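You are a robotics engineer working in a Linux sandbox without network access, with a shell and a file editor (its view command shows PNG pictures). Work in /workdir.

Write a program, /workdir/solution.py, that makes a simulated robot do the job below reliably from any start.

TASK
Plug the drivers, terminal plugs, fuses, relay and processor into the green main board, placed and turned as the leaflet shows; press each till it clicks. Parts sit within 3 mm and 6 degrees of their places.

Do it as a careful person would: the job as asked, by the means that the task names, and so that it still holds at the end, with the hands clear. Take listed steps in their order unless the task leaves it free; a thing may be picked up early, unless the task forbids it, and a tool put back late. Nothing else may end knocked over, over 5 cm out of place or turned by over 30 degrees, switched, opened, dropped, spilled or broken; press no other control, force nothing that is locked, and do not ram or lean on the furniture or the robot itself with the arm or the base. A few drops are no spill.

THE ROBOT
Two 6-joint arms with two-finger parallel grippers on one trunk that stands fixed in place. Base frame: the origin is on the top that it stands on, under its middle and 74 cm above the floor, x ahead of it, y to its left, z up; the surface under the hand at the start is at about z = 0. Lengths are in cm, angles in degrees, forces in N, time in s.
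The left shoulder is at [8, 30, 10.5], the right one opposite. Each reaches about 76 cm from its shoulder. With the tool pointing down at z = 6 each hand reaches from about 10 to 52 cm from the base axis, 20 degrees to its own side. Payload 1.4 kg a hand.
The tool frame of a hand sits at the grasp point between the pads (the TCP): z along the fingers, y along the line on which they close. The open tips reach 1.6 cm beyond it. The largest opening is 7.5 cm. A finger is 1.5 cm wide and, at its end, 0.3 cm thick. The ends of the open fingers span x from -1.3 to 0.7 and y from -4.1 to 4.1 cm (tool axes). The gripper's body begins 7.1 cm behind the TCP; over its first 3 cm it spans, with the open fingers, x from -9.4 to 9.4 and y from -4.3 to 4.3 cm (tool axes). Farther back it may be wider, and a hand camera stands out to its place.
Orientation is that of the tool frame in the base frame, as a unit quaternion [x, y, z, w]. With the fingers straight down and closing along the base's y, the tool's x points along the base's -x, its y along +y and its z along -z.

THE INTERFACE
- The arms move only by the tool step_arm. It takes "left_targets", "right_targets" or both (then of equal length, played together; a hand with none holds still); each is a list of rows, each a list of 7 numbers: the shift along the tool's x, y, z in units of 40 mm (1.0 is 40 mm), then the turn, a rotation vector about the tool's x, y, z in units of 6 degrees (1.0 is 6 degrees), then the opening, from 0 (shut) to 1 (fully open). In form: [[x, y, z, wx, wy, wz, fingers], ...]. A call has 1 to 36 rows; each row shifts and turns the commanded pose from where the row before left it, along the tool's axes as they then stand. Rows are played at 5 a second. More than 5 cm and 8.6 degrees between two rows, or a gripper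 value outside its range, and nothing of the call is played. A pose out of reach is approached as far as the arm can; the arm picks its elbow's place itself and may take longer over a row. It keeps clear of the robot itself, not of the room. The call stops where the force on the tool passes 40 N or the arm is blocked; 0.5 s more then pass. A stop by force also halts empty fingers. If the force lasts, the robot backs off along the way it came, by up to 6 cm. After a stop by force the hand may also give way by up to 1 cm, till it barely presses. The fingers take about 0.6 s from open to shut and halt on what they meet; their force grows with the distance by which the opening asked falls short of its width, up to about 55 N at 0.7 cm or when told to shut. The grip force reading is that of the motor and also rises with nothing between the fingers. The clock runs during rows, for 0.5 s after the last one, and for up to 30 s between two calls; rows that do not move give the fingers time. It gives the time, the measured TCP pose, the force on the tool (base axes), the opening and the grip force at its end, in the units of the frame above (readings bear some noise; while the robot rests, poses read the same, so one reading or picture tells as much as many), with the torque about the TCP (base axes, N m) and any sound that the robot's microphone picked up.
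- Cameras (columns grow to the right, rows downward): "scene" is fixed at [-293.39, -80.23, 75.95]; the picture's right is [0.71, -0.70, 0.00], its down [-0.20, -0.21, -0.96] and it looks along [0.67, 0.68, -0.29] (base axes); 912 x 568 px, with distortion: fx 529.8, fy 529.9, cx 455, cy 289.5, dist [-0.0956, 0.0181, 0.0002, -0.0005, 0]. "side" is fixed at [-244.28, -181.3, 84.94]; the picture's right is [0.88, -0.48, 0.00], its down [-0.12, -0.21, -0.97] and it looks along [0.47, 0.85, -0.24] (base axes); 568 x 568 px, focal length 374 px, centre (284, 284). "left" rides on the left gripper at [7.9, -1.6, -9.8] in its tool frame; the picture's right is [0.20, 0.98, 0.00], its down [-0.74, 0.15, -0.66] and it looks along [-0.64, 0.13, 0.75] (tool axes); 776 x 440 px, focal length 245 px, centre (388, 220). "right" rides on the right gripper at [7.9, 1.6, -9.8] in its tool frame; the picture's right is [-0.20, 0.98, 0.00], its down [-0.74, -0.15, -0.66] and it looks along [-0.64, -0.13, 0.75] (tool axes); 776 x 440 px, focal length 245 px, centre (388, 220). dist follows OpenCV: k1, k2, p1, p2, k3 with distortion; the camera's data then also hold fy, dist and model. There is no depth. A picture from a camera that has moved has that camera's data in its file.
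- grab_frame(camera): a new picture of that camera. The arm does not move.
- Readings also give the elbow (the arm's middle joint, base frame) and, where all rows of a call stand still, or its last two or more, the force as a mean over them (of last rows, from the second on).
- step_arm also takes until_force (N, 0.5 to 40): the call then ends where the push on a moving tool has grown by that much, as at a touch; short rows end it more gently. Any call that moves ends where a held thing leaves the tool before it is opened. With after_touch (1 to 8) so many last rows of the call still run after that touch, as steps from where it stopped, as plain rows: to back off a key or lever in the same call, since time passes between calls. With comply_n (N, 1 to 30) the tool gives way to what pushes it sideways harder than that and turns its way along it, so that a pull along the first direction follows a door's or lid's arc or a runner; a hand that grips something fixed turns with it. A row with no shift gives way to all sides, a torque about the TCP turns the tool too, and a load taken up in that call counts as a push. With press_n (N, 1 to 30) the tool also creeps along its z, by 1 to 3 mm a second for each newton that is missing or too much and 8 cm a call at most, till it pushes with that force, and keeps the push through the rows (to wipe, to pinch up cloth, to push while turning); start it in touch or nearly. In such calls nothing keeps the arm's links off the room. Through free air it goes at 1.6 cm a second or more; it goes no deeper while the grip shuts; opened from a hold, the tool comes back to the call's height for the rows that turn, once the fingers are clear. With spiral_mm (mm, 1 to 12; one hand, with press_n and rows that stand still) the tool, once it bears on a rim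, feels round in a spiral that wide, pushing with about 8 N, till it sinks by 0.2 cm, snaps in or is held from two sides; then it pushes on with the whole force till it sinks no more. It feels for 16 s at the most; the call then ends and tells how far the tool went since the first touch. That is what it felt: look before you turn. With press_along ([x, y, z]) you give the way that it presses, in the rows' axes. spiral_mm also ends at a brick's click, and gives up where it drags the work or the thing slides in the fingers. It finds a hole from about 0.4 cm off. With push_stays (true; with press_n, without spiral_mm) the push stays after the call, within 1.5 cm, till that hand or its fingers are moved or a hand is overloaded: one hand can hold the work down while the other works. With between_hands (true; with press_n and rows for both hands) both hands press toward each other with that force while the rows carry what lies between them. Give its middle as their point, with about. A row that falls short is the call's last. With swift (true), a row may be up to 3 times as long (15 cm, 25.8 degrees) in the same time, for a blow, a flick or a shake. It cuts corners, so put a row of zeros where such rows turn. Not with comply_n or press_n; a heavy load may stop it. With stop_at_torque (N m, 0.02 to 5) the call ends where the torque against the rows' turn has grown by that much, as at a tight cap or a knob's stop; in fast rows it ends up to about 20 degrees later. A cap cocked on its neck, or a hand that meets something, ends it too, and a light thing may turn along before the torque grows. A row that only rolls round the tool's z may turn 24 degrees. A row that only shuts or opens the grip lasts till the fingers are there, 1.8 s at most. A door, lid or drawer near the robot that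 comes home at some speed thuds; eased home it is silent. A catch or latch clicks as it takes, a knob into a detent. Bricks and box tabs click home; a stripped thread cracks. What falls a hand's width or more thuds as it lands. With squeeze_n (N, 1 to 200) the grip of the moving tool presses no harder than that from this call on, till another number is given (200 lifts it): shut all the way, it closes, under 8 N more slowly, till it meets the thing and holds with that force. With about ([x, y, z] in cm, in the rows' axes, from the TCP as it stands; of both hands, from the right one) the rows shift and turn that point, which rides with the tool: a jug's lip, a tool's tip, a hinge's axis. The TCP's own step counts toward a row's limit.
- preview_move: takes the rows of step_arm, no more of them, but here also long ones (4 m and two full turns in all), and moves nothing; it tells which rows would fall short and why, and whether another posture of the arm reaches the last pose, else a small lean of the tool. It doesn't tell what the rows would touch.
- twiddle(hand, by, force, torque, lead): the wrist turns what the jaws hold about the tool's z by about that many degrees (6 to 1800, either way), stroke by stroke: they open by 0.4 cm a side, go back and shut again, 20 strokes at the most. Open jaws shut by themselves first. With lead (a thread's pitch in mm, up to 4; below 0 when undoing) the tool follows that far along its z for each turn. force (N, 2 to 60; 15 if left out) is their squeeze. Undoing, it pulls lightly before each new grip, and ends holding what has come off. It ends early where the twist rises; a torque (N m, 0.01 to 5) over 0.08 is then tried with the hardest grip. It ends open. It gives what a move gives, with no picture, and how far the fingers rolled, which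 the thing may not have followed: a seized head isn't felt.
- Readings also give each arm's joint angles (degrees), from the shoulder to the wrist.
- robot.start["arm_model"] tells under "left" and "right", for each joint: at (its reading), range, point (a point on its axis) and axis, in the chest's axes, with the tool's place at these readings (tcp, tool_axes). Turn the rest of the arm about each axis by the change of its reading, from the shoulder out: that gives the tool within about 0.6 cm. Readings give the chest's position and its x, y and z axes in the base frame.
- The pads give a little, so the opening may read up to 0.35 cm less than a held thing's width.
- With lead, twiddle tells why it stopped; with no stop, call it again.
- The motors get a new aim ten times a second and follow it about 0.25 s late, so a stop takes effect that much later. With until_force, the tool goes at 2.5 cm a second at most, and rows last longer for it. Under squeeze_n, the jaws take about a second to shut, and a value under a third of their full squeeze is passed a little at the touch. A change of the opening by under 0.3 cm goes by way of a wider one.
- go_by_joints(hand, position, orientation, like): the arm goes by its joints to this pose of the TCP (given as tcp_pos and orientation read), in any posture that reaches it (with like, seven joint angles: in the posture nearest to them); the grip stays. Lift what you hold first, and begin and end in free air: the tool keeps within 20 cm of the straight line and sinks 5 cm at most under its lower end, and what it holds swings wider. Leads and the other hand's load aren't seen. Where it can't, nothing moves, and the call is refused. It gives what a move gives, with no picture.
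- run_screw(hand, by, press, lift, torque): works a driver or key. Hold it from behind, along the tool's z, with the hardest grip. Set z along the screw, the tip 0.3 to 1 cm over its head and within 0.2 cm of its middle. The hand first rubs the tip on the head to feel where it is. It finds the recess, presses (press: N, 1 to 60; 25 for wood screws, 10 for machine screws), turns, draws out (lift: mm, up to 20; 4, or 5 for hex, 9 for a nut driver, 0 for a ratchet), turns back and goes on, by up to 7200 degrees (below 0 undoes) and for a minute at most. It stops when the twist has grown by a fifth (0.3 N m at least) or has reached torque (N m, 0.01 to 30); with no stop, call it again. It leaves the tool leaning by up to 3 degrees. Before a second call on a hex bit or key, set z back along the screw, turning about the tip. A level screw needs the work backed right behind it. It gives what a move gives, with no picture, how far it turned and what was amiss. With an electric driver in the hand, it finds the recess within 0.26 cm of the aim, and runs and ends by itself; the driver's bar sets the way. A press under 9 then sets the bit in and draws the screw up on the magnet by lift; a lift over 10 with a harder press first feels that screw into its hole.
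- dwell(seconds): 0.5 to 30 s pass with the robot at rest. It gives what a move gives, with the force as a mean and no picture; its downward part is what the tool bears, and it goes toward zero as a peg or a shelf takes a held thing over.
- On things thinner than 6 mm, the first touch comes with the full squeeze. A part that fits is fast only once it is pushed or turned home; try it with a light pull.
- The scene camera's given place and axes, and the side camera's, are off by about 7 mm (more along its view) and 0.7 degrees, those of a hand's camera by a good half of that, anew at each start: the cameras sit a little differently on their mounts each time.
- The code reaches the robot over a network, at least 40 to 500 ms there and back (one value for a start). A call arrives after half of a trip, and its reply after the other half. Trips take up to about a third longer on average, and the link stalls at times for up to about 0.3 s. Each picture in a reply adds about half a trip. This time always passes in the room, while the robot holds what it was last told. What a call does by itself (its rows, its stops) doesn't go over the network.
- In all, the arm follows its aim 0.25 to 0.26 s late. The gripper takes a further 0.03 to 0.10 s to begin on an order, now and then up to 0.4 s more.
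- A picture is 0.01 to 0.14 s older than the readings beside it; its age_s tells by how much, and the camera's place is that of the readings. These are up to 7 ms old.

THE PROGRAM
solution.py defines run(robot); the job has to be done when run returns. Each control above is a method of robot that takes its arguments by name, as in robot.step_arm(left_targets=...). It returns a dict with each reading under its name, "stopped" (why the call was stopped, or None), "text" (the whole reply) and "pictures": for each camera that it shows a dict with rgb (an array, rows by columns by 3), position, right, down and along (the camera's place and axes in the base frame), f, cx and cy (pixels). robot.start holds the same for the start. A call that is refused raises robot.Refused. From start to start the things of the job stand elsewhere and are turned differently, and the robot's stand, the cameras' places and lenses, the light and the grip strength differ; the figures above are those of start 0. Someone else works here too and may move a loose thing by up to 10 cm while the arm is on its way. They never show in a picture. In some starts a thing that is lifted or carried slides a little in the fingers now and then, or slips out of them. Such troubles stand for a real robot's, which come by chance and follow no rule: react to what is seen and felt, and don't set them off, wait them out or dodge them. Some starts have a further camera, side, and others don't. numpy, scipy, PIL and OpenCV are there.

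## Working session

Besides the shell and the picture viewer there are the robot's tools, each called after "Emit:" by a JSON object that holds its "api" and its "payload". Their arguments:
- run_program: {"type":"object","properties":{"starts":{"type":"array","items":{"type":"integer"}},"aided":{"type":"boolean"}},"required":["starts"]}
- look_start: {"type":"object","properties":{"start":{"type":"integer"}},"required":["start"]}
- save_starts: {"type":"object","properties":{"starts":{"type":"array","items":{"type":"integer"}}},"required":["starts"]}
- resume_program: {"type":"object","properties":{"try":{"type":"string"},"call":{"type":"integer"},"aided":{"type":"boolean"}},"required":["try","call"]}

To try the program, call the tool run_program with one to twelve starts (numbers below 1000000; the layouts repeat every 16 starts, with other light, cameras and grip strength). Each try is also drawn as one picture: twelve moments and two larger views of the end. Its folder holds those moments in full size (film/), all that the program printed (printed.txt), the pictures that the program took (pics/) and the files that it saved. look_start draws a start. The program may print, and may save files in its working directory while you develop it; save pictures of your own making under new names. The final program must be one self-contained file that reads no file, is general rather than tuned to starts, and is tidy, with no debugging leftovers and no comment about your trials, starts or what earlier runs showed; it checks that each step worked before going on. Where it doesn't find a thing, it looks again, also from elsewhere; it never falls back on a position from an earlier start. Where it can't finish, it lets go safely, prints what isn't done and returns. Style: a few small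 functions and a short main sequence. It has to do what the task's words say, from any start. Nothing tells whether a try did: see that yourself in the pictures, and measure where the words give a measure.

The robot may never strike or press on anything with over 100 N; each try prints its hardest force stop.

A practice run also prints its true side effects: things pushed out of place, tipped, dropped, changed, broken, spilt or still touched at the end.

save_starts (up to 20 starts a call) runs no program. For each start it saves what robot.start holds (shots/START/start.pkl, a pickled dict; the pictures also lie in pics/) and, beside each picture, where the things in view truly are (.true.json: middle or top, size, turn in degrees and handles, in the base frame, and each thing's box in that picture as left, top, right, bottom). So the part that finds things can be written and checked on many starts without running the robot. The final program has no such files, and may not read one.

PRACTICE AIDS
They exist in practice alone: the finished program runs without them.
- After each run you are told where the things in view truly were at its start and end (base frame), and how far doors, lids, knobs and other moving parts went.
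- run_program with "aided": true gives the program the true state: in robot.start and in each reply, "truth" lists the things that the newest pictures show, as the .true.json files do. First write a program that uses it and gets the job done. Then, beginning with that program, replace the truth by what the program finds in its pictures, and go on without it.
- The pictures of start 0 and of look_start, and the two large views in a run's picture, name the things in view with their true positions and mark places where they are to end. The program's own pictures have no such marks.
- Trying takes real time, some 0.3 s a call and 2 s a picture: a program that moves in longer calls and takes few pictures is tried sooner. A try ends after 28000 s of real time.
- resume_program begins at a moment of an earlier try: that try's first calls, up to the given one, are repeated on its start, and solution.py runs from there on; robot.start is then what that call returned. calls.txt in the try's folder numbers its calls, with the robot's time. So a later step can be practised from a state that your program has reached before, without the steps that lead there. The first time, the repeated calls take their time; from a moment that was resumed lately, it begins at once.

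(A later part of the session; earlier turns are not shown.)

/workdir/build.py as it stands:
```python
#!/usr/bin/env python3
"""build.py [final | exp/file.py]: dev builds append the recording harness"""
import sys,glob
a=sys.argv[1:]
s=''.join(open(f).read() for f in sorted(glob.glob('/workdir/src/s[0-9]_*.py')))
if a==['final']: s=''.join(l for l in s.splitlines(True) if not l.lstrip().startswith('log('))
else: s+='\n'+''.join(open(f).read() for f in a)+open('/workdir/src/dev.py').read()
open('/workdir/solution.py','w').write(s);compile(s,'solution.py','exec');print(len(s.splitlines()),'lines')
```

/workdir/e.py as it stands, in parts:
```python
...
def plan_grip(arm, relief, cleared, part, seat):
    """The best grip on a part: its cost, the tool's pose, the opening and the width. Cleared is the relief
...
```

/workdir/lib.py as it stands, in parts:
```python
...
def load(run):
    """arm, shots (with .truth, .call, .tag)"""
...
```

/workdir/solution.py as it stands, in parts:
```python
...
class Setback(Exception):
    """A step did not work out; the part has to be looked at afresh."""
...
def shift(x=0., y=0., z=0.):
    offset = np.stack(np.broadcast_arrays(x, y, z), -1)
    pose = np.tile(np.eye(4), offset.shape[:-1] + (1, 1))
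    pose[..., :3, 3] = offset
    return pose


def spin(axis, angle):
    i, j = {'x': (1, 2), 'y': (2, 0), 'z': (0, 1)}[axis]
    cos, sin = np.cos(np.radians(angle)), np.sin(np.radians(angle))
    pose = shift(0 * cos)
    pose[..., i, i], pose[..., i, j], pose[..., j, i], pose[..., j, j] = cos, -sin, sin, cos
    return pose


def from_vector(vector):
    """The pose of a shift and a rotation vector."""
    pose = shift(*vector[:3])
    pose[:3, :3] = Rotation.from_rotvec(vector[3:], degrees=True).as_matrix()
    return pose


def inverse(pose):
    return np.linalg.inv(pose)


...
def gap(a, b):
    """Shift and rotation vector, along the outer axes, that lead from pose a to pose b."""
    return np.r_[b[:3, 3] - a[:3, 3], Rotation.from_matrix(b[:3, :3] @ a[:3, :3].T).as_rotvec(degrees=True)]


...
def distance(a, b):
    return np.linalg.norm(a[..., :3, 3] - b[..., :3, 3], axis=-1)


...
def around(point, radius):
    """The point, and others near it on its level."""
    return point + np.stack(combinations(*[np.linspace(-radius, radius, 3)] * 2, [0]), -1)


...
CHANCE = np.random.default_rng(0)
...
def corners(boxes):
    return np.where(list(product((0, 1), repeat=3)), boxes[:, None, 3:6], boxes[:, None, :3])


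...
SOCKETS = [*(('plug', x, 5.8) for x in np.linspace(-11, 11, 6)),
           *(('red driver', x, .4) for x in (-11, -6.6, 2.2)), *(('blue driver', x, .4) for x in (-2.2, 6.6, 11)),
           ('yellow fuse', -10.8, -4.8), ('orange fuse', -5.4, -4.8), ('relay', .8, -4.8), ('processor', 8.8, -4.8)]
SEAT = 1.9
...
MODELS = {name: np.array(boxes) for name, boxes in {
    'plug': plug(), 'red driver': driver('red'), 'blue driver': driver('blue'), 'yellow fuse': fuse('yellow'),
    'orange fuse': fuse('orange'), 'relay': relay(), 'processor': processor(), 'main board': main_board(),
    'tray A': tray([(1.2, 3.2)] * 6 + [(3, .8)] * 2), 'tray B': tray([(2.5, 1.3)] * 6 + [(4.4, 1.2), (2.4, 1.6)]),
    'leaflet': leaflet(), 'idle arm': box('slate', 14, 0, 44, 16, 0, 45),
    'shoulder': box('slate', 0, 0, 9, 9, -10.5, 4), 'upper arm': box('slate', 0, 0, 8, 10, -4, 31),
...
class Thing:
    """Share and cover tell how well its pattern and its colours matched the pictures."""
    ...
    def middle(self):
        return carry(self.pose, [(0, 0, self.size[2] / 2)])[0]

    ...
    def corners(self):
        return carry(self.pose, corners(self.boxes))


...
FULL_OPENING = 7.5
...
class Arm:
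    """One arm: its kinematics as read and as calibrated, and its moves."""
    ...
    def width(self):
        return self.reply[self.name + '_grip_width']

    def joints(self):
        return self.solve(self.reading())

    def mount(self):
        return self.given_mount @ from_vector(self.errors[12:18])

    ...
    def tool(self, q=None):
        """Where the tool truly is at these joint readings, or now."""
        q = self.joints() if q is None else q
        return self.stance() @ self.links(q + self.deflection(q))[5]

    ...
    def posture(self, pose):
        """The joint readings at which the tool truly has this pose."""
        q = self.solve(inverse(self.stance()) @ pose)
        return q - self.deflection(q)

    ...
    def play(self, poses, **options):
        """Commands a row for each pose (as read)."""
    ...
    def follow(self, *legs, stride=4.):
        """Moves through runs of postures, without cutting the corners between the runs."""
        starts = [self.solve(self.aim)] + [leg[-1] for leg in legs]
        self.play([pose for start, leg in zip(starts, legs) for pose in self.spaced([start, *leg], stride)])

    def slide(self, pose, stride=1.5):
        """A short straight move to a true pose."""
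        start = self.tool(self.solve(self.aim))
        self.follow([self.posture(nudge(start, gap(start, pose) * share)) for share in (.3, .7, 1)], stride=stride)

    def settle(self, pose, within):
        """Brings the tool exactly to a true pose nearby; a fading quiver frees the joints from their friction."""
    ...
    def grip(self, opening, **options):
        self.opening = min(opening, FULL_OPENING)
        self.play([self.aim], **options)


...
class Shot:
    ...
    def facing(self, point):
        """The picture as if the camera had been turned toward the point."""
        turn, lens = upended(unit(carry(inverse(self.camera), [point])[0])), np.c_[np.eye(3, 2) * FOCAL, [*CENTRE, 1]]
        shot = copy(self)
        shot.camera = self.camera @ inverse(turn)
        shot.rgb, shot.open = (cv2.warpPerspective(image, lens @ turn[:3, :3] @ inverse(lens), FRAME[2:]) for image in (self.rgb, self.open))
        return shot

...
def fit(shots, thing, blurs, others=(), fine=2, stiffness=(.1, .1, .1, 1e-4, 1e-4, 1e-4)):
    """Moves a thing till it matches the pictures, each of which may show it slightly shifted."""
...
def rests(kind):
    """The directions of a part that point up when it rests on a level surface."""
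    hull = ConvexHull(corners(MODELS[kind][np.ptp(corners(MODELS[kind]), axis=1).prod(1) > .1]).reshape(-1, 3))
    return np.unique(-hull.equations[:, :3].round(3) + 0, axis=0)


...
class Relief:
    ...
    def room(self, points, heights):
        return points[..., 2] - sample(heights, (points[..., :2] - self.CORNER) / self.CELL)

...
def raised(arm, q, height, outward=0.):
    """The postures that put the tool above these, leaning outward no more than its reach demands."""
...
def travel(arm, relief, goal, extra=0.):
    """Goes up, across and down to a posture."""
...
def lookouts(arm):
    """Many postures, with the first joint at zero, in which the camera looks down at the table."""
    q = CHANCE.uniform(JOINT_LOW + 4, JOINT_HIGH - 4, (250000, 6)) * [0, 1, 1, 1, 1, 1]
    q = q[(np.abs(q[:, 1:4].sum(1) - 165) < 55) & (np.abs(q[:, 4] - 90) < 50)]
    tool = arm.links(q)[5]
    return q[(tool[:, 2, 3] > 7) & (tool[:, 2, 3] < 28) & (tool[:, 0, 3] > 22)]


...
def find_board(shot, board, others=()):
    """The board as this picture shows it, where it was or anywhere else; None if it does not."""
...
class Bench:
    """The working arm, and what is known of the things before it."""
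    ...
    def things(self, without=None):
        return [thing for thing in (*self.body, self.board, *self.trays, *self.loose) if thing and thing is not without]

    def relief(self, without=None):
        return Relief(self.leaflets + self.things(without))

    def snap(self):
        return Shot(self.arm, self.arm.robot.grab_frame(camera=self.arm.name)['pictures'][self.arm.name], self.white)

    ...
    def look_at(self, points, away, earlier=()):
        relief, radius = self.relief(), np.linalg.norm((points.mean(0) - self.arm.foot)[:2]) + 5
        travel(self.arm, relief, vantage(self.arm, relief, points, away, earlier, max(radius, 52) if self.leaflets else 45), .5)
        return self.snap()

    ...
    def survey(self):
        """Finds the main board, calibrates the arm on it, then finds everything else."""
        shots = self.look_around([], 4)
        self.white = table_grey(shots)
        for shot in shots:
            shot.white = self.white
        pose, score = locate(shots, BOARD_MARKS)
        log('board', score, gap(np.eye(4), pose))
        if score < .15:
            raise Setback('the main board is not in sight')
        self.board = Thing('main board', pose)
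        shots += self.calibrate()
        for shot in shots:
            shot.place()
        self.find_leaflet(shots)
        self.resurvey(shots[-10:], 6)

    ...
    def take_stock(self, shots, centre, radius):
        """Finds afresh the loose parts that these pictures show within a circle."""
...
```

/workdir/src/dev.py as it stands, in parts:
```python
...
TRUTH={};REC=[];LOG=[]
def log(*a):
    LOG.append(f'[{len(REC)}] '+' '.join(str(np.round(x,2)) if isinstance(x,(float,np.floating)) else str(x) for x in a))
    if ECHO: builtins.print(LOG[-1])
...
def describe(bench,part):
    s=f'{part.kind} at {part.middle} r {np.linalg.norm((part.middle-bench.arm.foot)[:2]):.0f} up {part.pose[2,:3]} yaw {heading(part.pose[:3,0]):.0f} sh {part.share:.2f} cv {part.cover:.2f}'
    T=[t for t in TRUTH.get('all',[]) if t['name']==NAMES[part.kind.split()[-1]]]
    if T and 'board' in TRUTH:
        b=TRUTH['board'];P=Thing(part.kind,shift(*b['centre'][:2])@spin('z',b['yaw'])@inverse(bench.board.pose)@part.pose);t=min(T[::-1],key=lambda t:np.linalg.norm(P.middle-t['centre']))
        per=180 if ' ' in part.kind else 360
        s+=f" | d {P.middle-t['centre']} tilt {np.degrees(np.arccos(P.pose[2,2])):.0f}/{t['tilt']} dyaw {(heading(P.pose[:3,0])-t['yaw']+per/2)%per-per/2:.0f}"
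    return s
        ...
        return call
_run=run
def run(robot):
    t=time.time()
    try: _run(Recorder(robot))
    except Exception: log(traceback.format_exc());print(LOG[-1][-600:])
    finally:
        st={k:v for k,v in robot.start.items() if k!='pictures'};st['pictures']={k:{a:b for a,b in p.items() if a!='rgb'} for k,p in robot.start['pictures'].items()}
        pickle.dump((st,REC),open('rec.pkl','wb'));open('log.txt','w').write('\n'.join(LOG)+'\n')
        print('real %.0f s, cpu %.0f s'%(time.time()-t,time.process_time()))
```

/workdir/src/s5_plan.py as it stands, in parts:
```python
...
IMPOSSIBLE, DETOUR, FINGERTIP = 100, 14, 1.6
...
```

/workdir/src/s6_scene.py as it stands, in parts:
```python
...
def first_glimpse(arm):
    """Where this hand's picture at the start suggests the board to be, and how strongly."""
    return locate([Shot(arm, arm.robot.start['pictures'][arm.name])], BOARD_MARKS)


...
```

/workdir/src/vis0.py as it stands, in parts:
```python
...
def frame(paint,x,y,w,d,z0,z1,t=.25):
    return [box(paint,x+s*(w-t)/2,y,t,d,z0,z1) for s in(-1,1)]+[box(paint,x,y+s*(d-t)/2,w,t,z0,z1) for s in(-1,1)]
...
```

View /workdir/start0/pics/000_left.png

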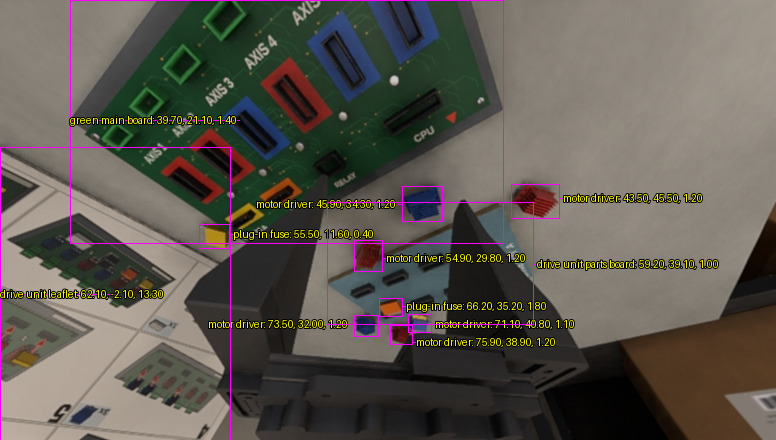

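```bash
cd /workdir && cat > src/s7_job.py <<'EOF'


# ---------------------------------------------------------------- handling a part

def grounded(part, relief):
    """The part exactly at rest on the table or a tray, if it nearly is so."""
    ups = rests(part.kind) @ part.pose[:3, :3].T
    tilt = np.degrees(np.cross(ups[ups[:, 2].argmax()], (0, 0, 1)))
    level = replace(part, pose=shift(*part.middle) @ from_vector(np.r_[0, 0, 0, tilt]) @ shift(*-part.middle) @ part.pose)
    rise = min(part.middle[2] - relief.room(part.middle[None], relief.fine)[0], 1) - level.corners[..., 2].min()
    if np.linalg.norm(tilt) < 8 and abs(rise) < .5:
        return replace(level, pose=shift(z=rise) @ level.pose)
    return replace(part, pose=shift(z=max(-part.corners[..., 2].min(), 0)) @ part.pose)


def inspect(bench, point):
    """Looks closely at what lies round a point."""
    shots = []
    for _ in range(2):
        shots.append(bench.look_at(around(point, 3), 14, shots))
    bench.take_stock(shots, point, 7)


def alike(part):
    """The part in each pose in which it looks the same."""
    return [replace(part, pose=part.pose @ spin('z', turn)) for turn in ((0, 180) if ' ' in part.kind else (0,))]


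def lift(arm, height):
    arm.follow(raised(arm, np.tile(arm.joints(), (4, 1)), np.linspace(.25, 1, 4) * height), stride=1.5)


def pick(bench, part, pose, opening):
    """Grips a part after a last look at it, and lifts it. Gives where it should then be in the tool frame."""
    arm = bench.arm
    arm.opening = opening
    travel(arm, bench.relief(), raised(arm, arm.posture(pose)[None], 3.5)[0])
    seen = fit([bench.snap().facing(part.middle)], Thing(part.kind, part.pose), (4, 3, 2, 1.5, 1, 1, .7), bench.things(part), stiffness=(1, 1, 30, .1, .1, .02))
    log('last look', gap(part.pose, seen.pose), describe(bench, seen))
    if seen.share < .25 or distance(seen.pose, part.pose) > 1.2:
        raise Setback('the part is no longer where it was')
    pose = shift(*(seen.middle - part.middle)) @ pose
    arm.follow(raised(arm, np.tile(arm.posture(pose), (4, 1)), np.array([3, 2, 1, .3])), stride=1.)
    arm.settle(pose, .15)
    held = Thing(part.kind, inverse(arm.tool()) @ seen.pose)
    log('at grip', gap(pose, arm.tool()))
    arm.grip(0)
    log('width', arm.width(), gap(pose, arm.tool()))
    lift(arm, 5)
    if arm.width() < .3:
        raise Setback('the fingers missed the part')
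    bench.loose.remove(part)
    return held


def squared(held):
    """The part turned and shifted as flat jaws do it."""
    axis = np.abs(held.pose[1, :3]).argmax()
    tilt = np.degrees(np.cross(held.pose[:3, axis] * np.sign(held.pose[1, axis]), (0, 1, 0)))
    return replace(held, pose=shift(*held.middle * [1, 0, 1]) @ from_vector(np.r_[0, 0, 0, tilt]) @ shift(*-held.middle) @ held.pose)


def in_hand(shot, held):
    """How the part truly sits in the fingers."""
    view = copy(shot)
    view.camera = shot.arm.mount()
    free = fit([view], squared(held), (4, 3, 2, 1.5, 1, 1, .7, .7), stiffness=(.1, .1, .1, .001, .001, .001))
    seen = fit([view], squared(held), (4, 3, 2, 1.5, 1, 1, .7, .7), stiffness=(3, 60, 6, 1, .01, 1))
    log('in hand', gap(squared(held).pose, seen.pose), seen.share, 'free', gap(squared(held).pose, free.pose), free.share)
    return seen


def line_up(bench, held, place):
    """Brings the part's tongue just over its socket, by pictures that show both. Gives the tool's pose when seated."""
    arm = bench.arm
    travel(arm, bench.relief(), arm.posture(bench.board.pose @ shift(z=2.5) @ place @ inverse(held.pose)))
    for _ in range(6):
        shot = bench.snap()
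        seen = in_hand(shot, held)
        board = find_board(shot, bench.board, [replace(seen, pose=arm.tool(shot.joints) @ seen.pose)])
        if not board:
            raise Setback('the main board is not in sight')
        seated = board.pose @ place @ inverse(seen.pose)
        off = gap(place, inverse(board.pose) @ arm.tool(shot.joints) @ seen.pose)
        log('line up', off, board.share, gap(bench.board.pose, board.pose), describe(bench, replace(seen, pose=bench.board.pose @ inverse(board.pose) @ arm.tool(shot.joints) @ seen.pose)))
        if np.abs(off[:2]).max() < .05 and off[2] < 1.4:
            break
        arm.settle(shift(z=1.2) @ seated, .06)
    return seated
EOF
python3 - <<'EOF'
import re
p='/workdir/src/dev.py';s=open(p).read()
s=s.replace("_run=run\n","""STATES={}
def checkpoint(bench,**extra):
    a=bench.arm;pack=lambda T:[(t.kind,t.pose,t.share,t.cover,0.,t.boxes) for t in T]
    STATES[len(REC)+BASE]=pickle.dumps(dict(arm={k:v for k,v in vars(a).items() if k not in('robot','reply')},reply={k:v for k,v in a.reply.items() if k!='pictures'},white=bench.white,empty=bench.empty,
        lists={k:pack(getattr(bench,k)) for k in('body','leaflets','trays','loose')},board=pack([bench.board])[0],truth=TRUTH,extra=extra,chance=CHANCE.bit_generator.state))
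    return f'checkpoint {len(REC)+BASE} t={a.reply["t"]}'
def restore(robot,blob):
    d=pickle.loads(blob);a=Arm.__new__(Arm);vars(a).update(d['arm']);a.robot=robot;a.reply=d['reply'];b=Bench.__new__(Bench);b.arm=a;b.white=d['white'];b.empty=d['empty'];b.board=Thing(*d['board'])
    for k,v in d['lists'].items(): setattr(b,k,[Thing(*t[:4]) for t in v])
    TRUTH.update(d['truth']);lookouts(a);CHANCE.bit_generator.state=d['chance'];return b,d['extra']
BASE=globals().get('BASE',0)
_run=run
""").replace("open('log.txt','w')","pickle.dump(STATES,open('states.pkl','wb'));open('log.txt','w')").replace("f'[{len(REC)}] '","f'[{len(REC)+BASE}] '")
open(p,'w').write(s)
open('/workdir/build.py','w').write('''#!/usr/bin/env python3
"""build.py [final | exp/file.py ... | RUN:CALL]: dev builds append the recording harness; RUN:CALL embeds a checkpoint as STATE"""
import sys,glob,pickle
a=sys.argv[1:]
s=''.join(open(f).read() for f in sorted(glob.glob('/workdir/src/s[0-9]_*.py')))
def piece(f):
    if ':' not in f: return open(f).read()
    run,call=f.split(':');return f"\\nBASE={call}\\nSTATE={pickle.load(open(f'/workdir/runs/{run}/states.pkl','rb'))[int(call)]!r}\\n"
if a==['final']: s=''.join(l for l in s.splitlines(True) if not l.lstrip().startswith('log('))
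else: s+='\\n'+''.join(map(piece,a))+open('/workdir/src/dev.py').read()
open('/workdir/solution.py','w').write(s);compile(s,'solution.py','exec');print(len(s.splitlines()),'lines')
''')
EOF
cat > exp/ins1.py <<'EOF'


def run(robot):
    idle, arm = sorted((Arm(robot, name) for name in ('left', 'right')), key=lambda arm: first_glimpse(arm)[1])
    idle.follow(raised(idle,idle.joints()[None],0,min(0,21-np.linalg.norm((idle.aim[:3,3]-idle.foot)[:2]))))
    bench=Bench(arm,idle);bench.survey()
    print(arm.name,len(bench.loose),arm.reply['t'])
    for kind,x,y in (SOCKETS[2],SOCKETS[8]):
        log(checkpoint(bench))
        place=shift(x,y,SEAT)
        def plans(part): return [(*plan_grip(arm,bench.relief(),bench.relief(part),p,bench.board.pose@place),p.pose,part) for p in alike(grounded(part,bench.relief(part)))]
        part=min((pl for p in bench.loose if p.kind==kind for pl in plans(p)),key=lambda pl:pl[0])[-1]
        inspect(bench,part.middle)
        part=min((p for p in bench.loose if p.kind==kind),key=lambda p:np.linalg.norm(p.middle-part.middle))
        cost,pose,opening,width,part.pose,_=min(plans(part),key=lambda pl:pl[0])
        if cost>DETOUR: continue
        held=pick(bench,part,pose,opening)
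        held=in_hand(bench.snap(),held)
        seated=line_up(bench,held,place)
        log(checkpoint(bench,held=(held.kind,held.pose),seated=seated,place=place))
        top=arm.aim
        for d in np.arange(.2,5,.2):
            arm.play([shift(z=-d)@top])
            log('down',d,gap(seated,arm.tool()),arm.reply[arm.name+'_ft_force'],arm.width())
            if 'click' in arm.reply['text']: break
        seen=in_hand(bench.snap(),held)
        log(describe(bench,Thing(kind,bench.board.pose@place)))
        arm.slide(arm.tool());arm.grip(width+1);lift(arm,4);bench.snap()
        log(describe(bench,Thing(kind,bench.board.pose@place)))
        bench.empty.remove((kind,x,y));bench.board.boxes=np.vstack([bench.board.boxes,MODELS[kind]+[x,y,SEAT,x,y,SEAT,0]])
        arm.opening=FULL_OPENING
EOF
./build.py exp/ins1.py
```

```text
1248 lines
```

Emit:
{"api": "run_program", "payload": {"starts": [2,3,9], "aided": true}}

```text
start 2: the program ran to its end; ended at 247 s after 142 calls; force stops 0; side effects: none; picture: runs/012_start2/film.png
truly, at the start (base frame, cm): green main board middle [41.0, 21.5, 1.4], turned -136.0 degrees; motor driver middle [50.9, 13.6, 1.2], turned 143.0 degrees; motor driver middle [64.5, 19.1, 1.2], turned 67.0 degrees; motor driver middle [73.9, 29.6, 1.2], turned 25.0 degrees; motor driver middle [51.9, 48.3, 2.2], turned 155.0 degrees; motor driver middle [39.2, 43.1, 1.2], turned 113.0 degrees; terminal plug middle [45.5, 0.4, 1.3], turned -145.0 degrees; terminal plug middle [49.1, 2.8, 1.3], turned -20.0 degrees; terminal plug middle [34.6, 39.7, 1.3], turned -110.0 degrees; plug-in fuse middle [70.9, 40.3, 0.4], turned -32.0 degrees; plug-in fuse middle [58.3, 19.1, 0.4], turned -20.0 degrees; processor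 module middle [29.2, 33.9, 1.0], turned 100.0 degrees; drive unit parts board middle [59.2, 38.2, 1.0], turned -134.0 degrees; drive unit parts board middle [28.0, -2.0, 1.0], turned -134.0 degrees; drive unit leaflet middle [60.4, -4.1, 13.3], turned -136.0 degrees
truly, at the end (base frame, cm): green main board middle [41.0, 21.5, 1.4], turned -136.0 degrees; motor driver middle [39.7, 19.7, 3.2], turned -137.0 degrees; motor driver middle [64.5, 19.1, 1.2], turned 67.0 degrees; motor driver middle [73.9, 29.6, 1.2], turned 25.0 degrees; terminal plug middle [45.5, 0.4, 1.3], turned -145.0 degrees; terminal plug middle [49.1, 2.8, 1.3], turned -20.0 degrees; terminal plug middle [27.9, -0.2, 2.3], turned 136.0 degrees; plug-in fuse middle [70.9, 40.3, 0.4], turned -32.0 degrees; plug-in fuse middle [58.3, 19.1, 0.4], turned -20.0 degrees; drive unit parts board middle [28.0, -2.0, 1.0], turned -134.0 degrees; drive unit parts board middle [59.2, 38.2, 1.0], turned -134.0 degrees; drive unit leaflet middle [60.4, -4.1, 13.3], turned -136.0 degrees; brown mailer left outer wall middle [37.7, 21.0, -33.8], turned to -0.0 degrees (shut 90.0, open 0.0); brown mailer left inner wall middle [32.9, 25.7, -33.8], turned to 0.0 degrees (shut 90.0, open 0.0); brown mailer middle [46.5, 12.2, -33.8], turned -45.0 degrees; brown mailer back wall middle [52.6, 18.4, -33.8], turned to -0.0 degrees (shut 90.0, open 0.0)
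truly, parts that move: brown mailer left inner wall turns from 90 (shut) to 0 (open) degrees: 0 at the start, 0 to 0 on the way, 0 at the end; brown mailer left outer wall turns from 90 (shut) to 0 (open) degrees: -0 at the start, -0 to -0 on the way, -0 at the end; brown mailer back wall turns from 90 (shut) to 0 (open) degrees: -0 at the start, -0 to -0 on the way, -0 at the end; brown mailer lid turns from 90 (shut) to 0 (open) degrees: -0 at the start, -0 to -0 on the way, -0 at the end; brown mailer front wall turns from 90 (shut) to 0 (open) degrees: 0 at the start, 0 to 0 on the way, 0 at the end
left 16 80.8
real 548 s, cpu 110 s

start 3: the program ran to its end; ended at 351 s after 157 calls; force stops 0; side effects: none; picture: runs/012_start3/film.png
truly, at the start (base frame, cm): green main board middle [26.7, 34.0, 1.4], turned 134.0 degrees; motor driver middle [56.0, 59.0, 1.2], turned -49.0 degrees; motor driver middle [50.4, 30.5, 1.2], turned 45.0 degrees; motor driver middle [51.9, 61.9, 1.2], turned -129.0 degrees; motor driver middle [40.9, 39.1, 1.2], turned 21.0 degrees; terminal plug middle [25.4, -5.9, 1.3], turned 64.0 degrees; terminal plug middle [21.5, -4.2, 1.3], turned -126.0 degrees; plug-in fuse middle [58.5, 28.0, 0.4], turned 28.0 degrees; power relay middle [41.2, 12.2, 1.6], turned -52.0 degrees; processor module middle [42.4, 21.9, 1.0], turned 17.0 degrees; drive unit parts board middle [14.0, 9.7, 1.0], turned -143.0 degrees; drive unit parts board middle [52.1, 46.2, 1.0], turned -135.0 degrees; drive unit leaflet middle [54.7, 7.1, 13.3], turned -134.0 degrees
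truly, at the end (base frame, cm): green main board middle [26.7, 34.0, 1.4], turned 134.0 degrees; motor driver middle [24.9, 35.3, 3.2], turned 134.0 degrees; motor driver middle [51.9, 61.9, 1.2], turned -129.0 degrees; motor driver middle [40.9, 39.1, 1.2], turned 21.0 degrees; motor driver middle [67.0, 44.9, 1.1], turned 92.0 degrees; terminal plug middle [26.7, 4.6, 2.3], turned -134.0 degrees; terminal plug middle [25.4, -5.9, 1.3], turned 64.0 degrees; terminal plug middle [34.8, 17.1, 1.3], turned -105.0 degrees; terminal plug middle [24.1, 28.4, 3.2], turned 134.0 degrees; terminal plug middle [21.5, -4.2, 1.3], turned -126.0 degrees; plug-in fuse middle [55.6, 43.1, 1.4], turned 150.0 degrees; plug-in fuse middle [58.5, 28.0, 0.4], turned 28.0 degrees; power relay middle [41.2, 12.2, 1.6], turned -52.0 degrees; processor module middle [42.4, 21.9, 1.0], turned 17.0 degrees; drive unit parts board middle [14.0, 9.7, 1.0], turned -143.0 degrees; drive unit parts board middle [52.1, 46.2, 1.0], turned -135.0 degrees
left 16 102.4
real 718 s, cpu 114 s

start 9: the program ran to its end; ended at 146 s after 45 calls; force stops 0; side effects: none; picture: runs/012_start9/film.png
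truly, at the start (base frame, cm): green main board middle [25.7, -31.0, 1.4], turned -90.0 degrees; motor driver middle [29.1, -12.1, 2.2], turned 74.0 degrees; motor driver middle [25.2, -6.1, 2.2], turned -171.0 degrees; motor driver middle [42.5, -9.6, 1.8], turned 117.0 degrees; motor driver middle [45.5, -0.9, 1.2], turned 167.0 degrees; motor driver middle [13.4, -11.0, 1.2], turned 39.0 degrees; terminal plug middle [45.6, -47.1, 1.3], turned 65.0 degrees; terminal plug middle [37.8, -41.8, 1.3], turned -1.0 degrees; terminal plug middle [47.2, -63.9, 1.3], turned 72.0 degrees; terminal plug middle [30.4, -47.5, 0.7], turned -170.0 degrees; terminal plug middle [36.5, -49.9, 2.3], turned 57.0 degrees; terminal plug middle [44.6, -36.3, 1.3], turned -45.0 degrees; plug-in fuse middle [41.6, -27.7, 0.4], turned 144.0 degrees; plug-in fuse middle [35.9, -6.6, 1.4], turned -171.0 degrees; power relay middle [13.9, -59.0, 1.6], turned 82.0 degrees; processor module middle [24.1, -68.1, 1.0], turned -70.0 degrees
truly, at the end (base frame, cm): green main board middle [25.7, -31.0, 1.4], turned -90.0 degrees; motor driver middle [29.1, -12.1, 2.2], turned 74.0 degrees; motor driver middle [25.2, -6.1, 2.2], turned -171.0 degrees; motor driver middle [42.5, -9.6, 1.8], turned 117.0 degrees; motor driver middle [45.5, -0.9, 1.2], turned 167.0 degrees; motor driver middle [13.4, -11.0, 1.2], turned 39.0 degrees; terminal plug middle [45.6, -47.1, 1.3], turned 65.0 degrees; terminal plug middle [37.8, -41.8, 1.3], turned -1.0 degrees; terminal plug middle [47.2, -63.9, 1.3], turned 72.0 degrees; terminal plug middle [30.4, -47.5, 0.7], turned -170.0 degrees; terminal plug middle [35.7, -58.9, 1.7], turned 49.0 degrees; terminal plug middle [44.6, -36.3, 1.3], turned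 -45.0 degrees; plug-in fuse middle [41.6, -27.7, 0.4], turned 144.0 degrees; plug-in fuse middle [35.9, -6.6, 1.4], turned -171.0 degrees; processor module middle [24.1, -68.1, 1.0], turned -70.0 degrees; drive unit parts board middle [29.2, -56.5, 1.0], turned -90.0 degrees
right 16 99.6
[45] Traceback (most recent call last):
  File "solution.py", line 1243, in run
    try: _run(Recorder(robot))
         ~~~~^^^^^^^^^^^^^^^^^
  File "solution.py", line 1177, in run
    held=pick(bench,part,pose,opening)
  File "solution.py", line 1111, in pick
    raise Setback('the part is no longer where it was')
<run_path>.Setback: the part is no longer where it was

real 246 s, cpu 97 s
```

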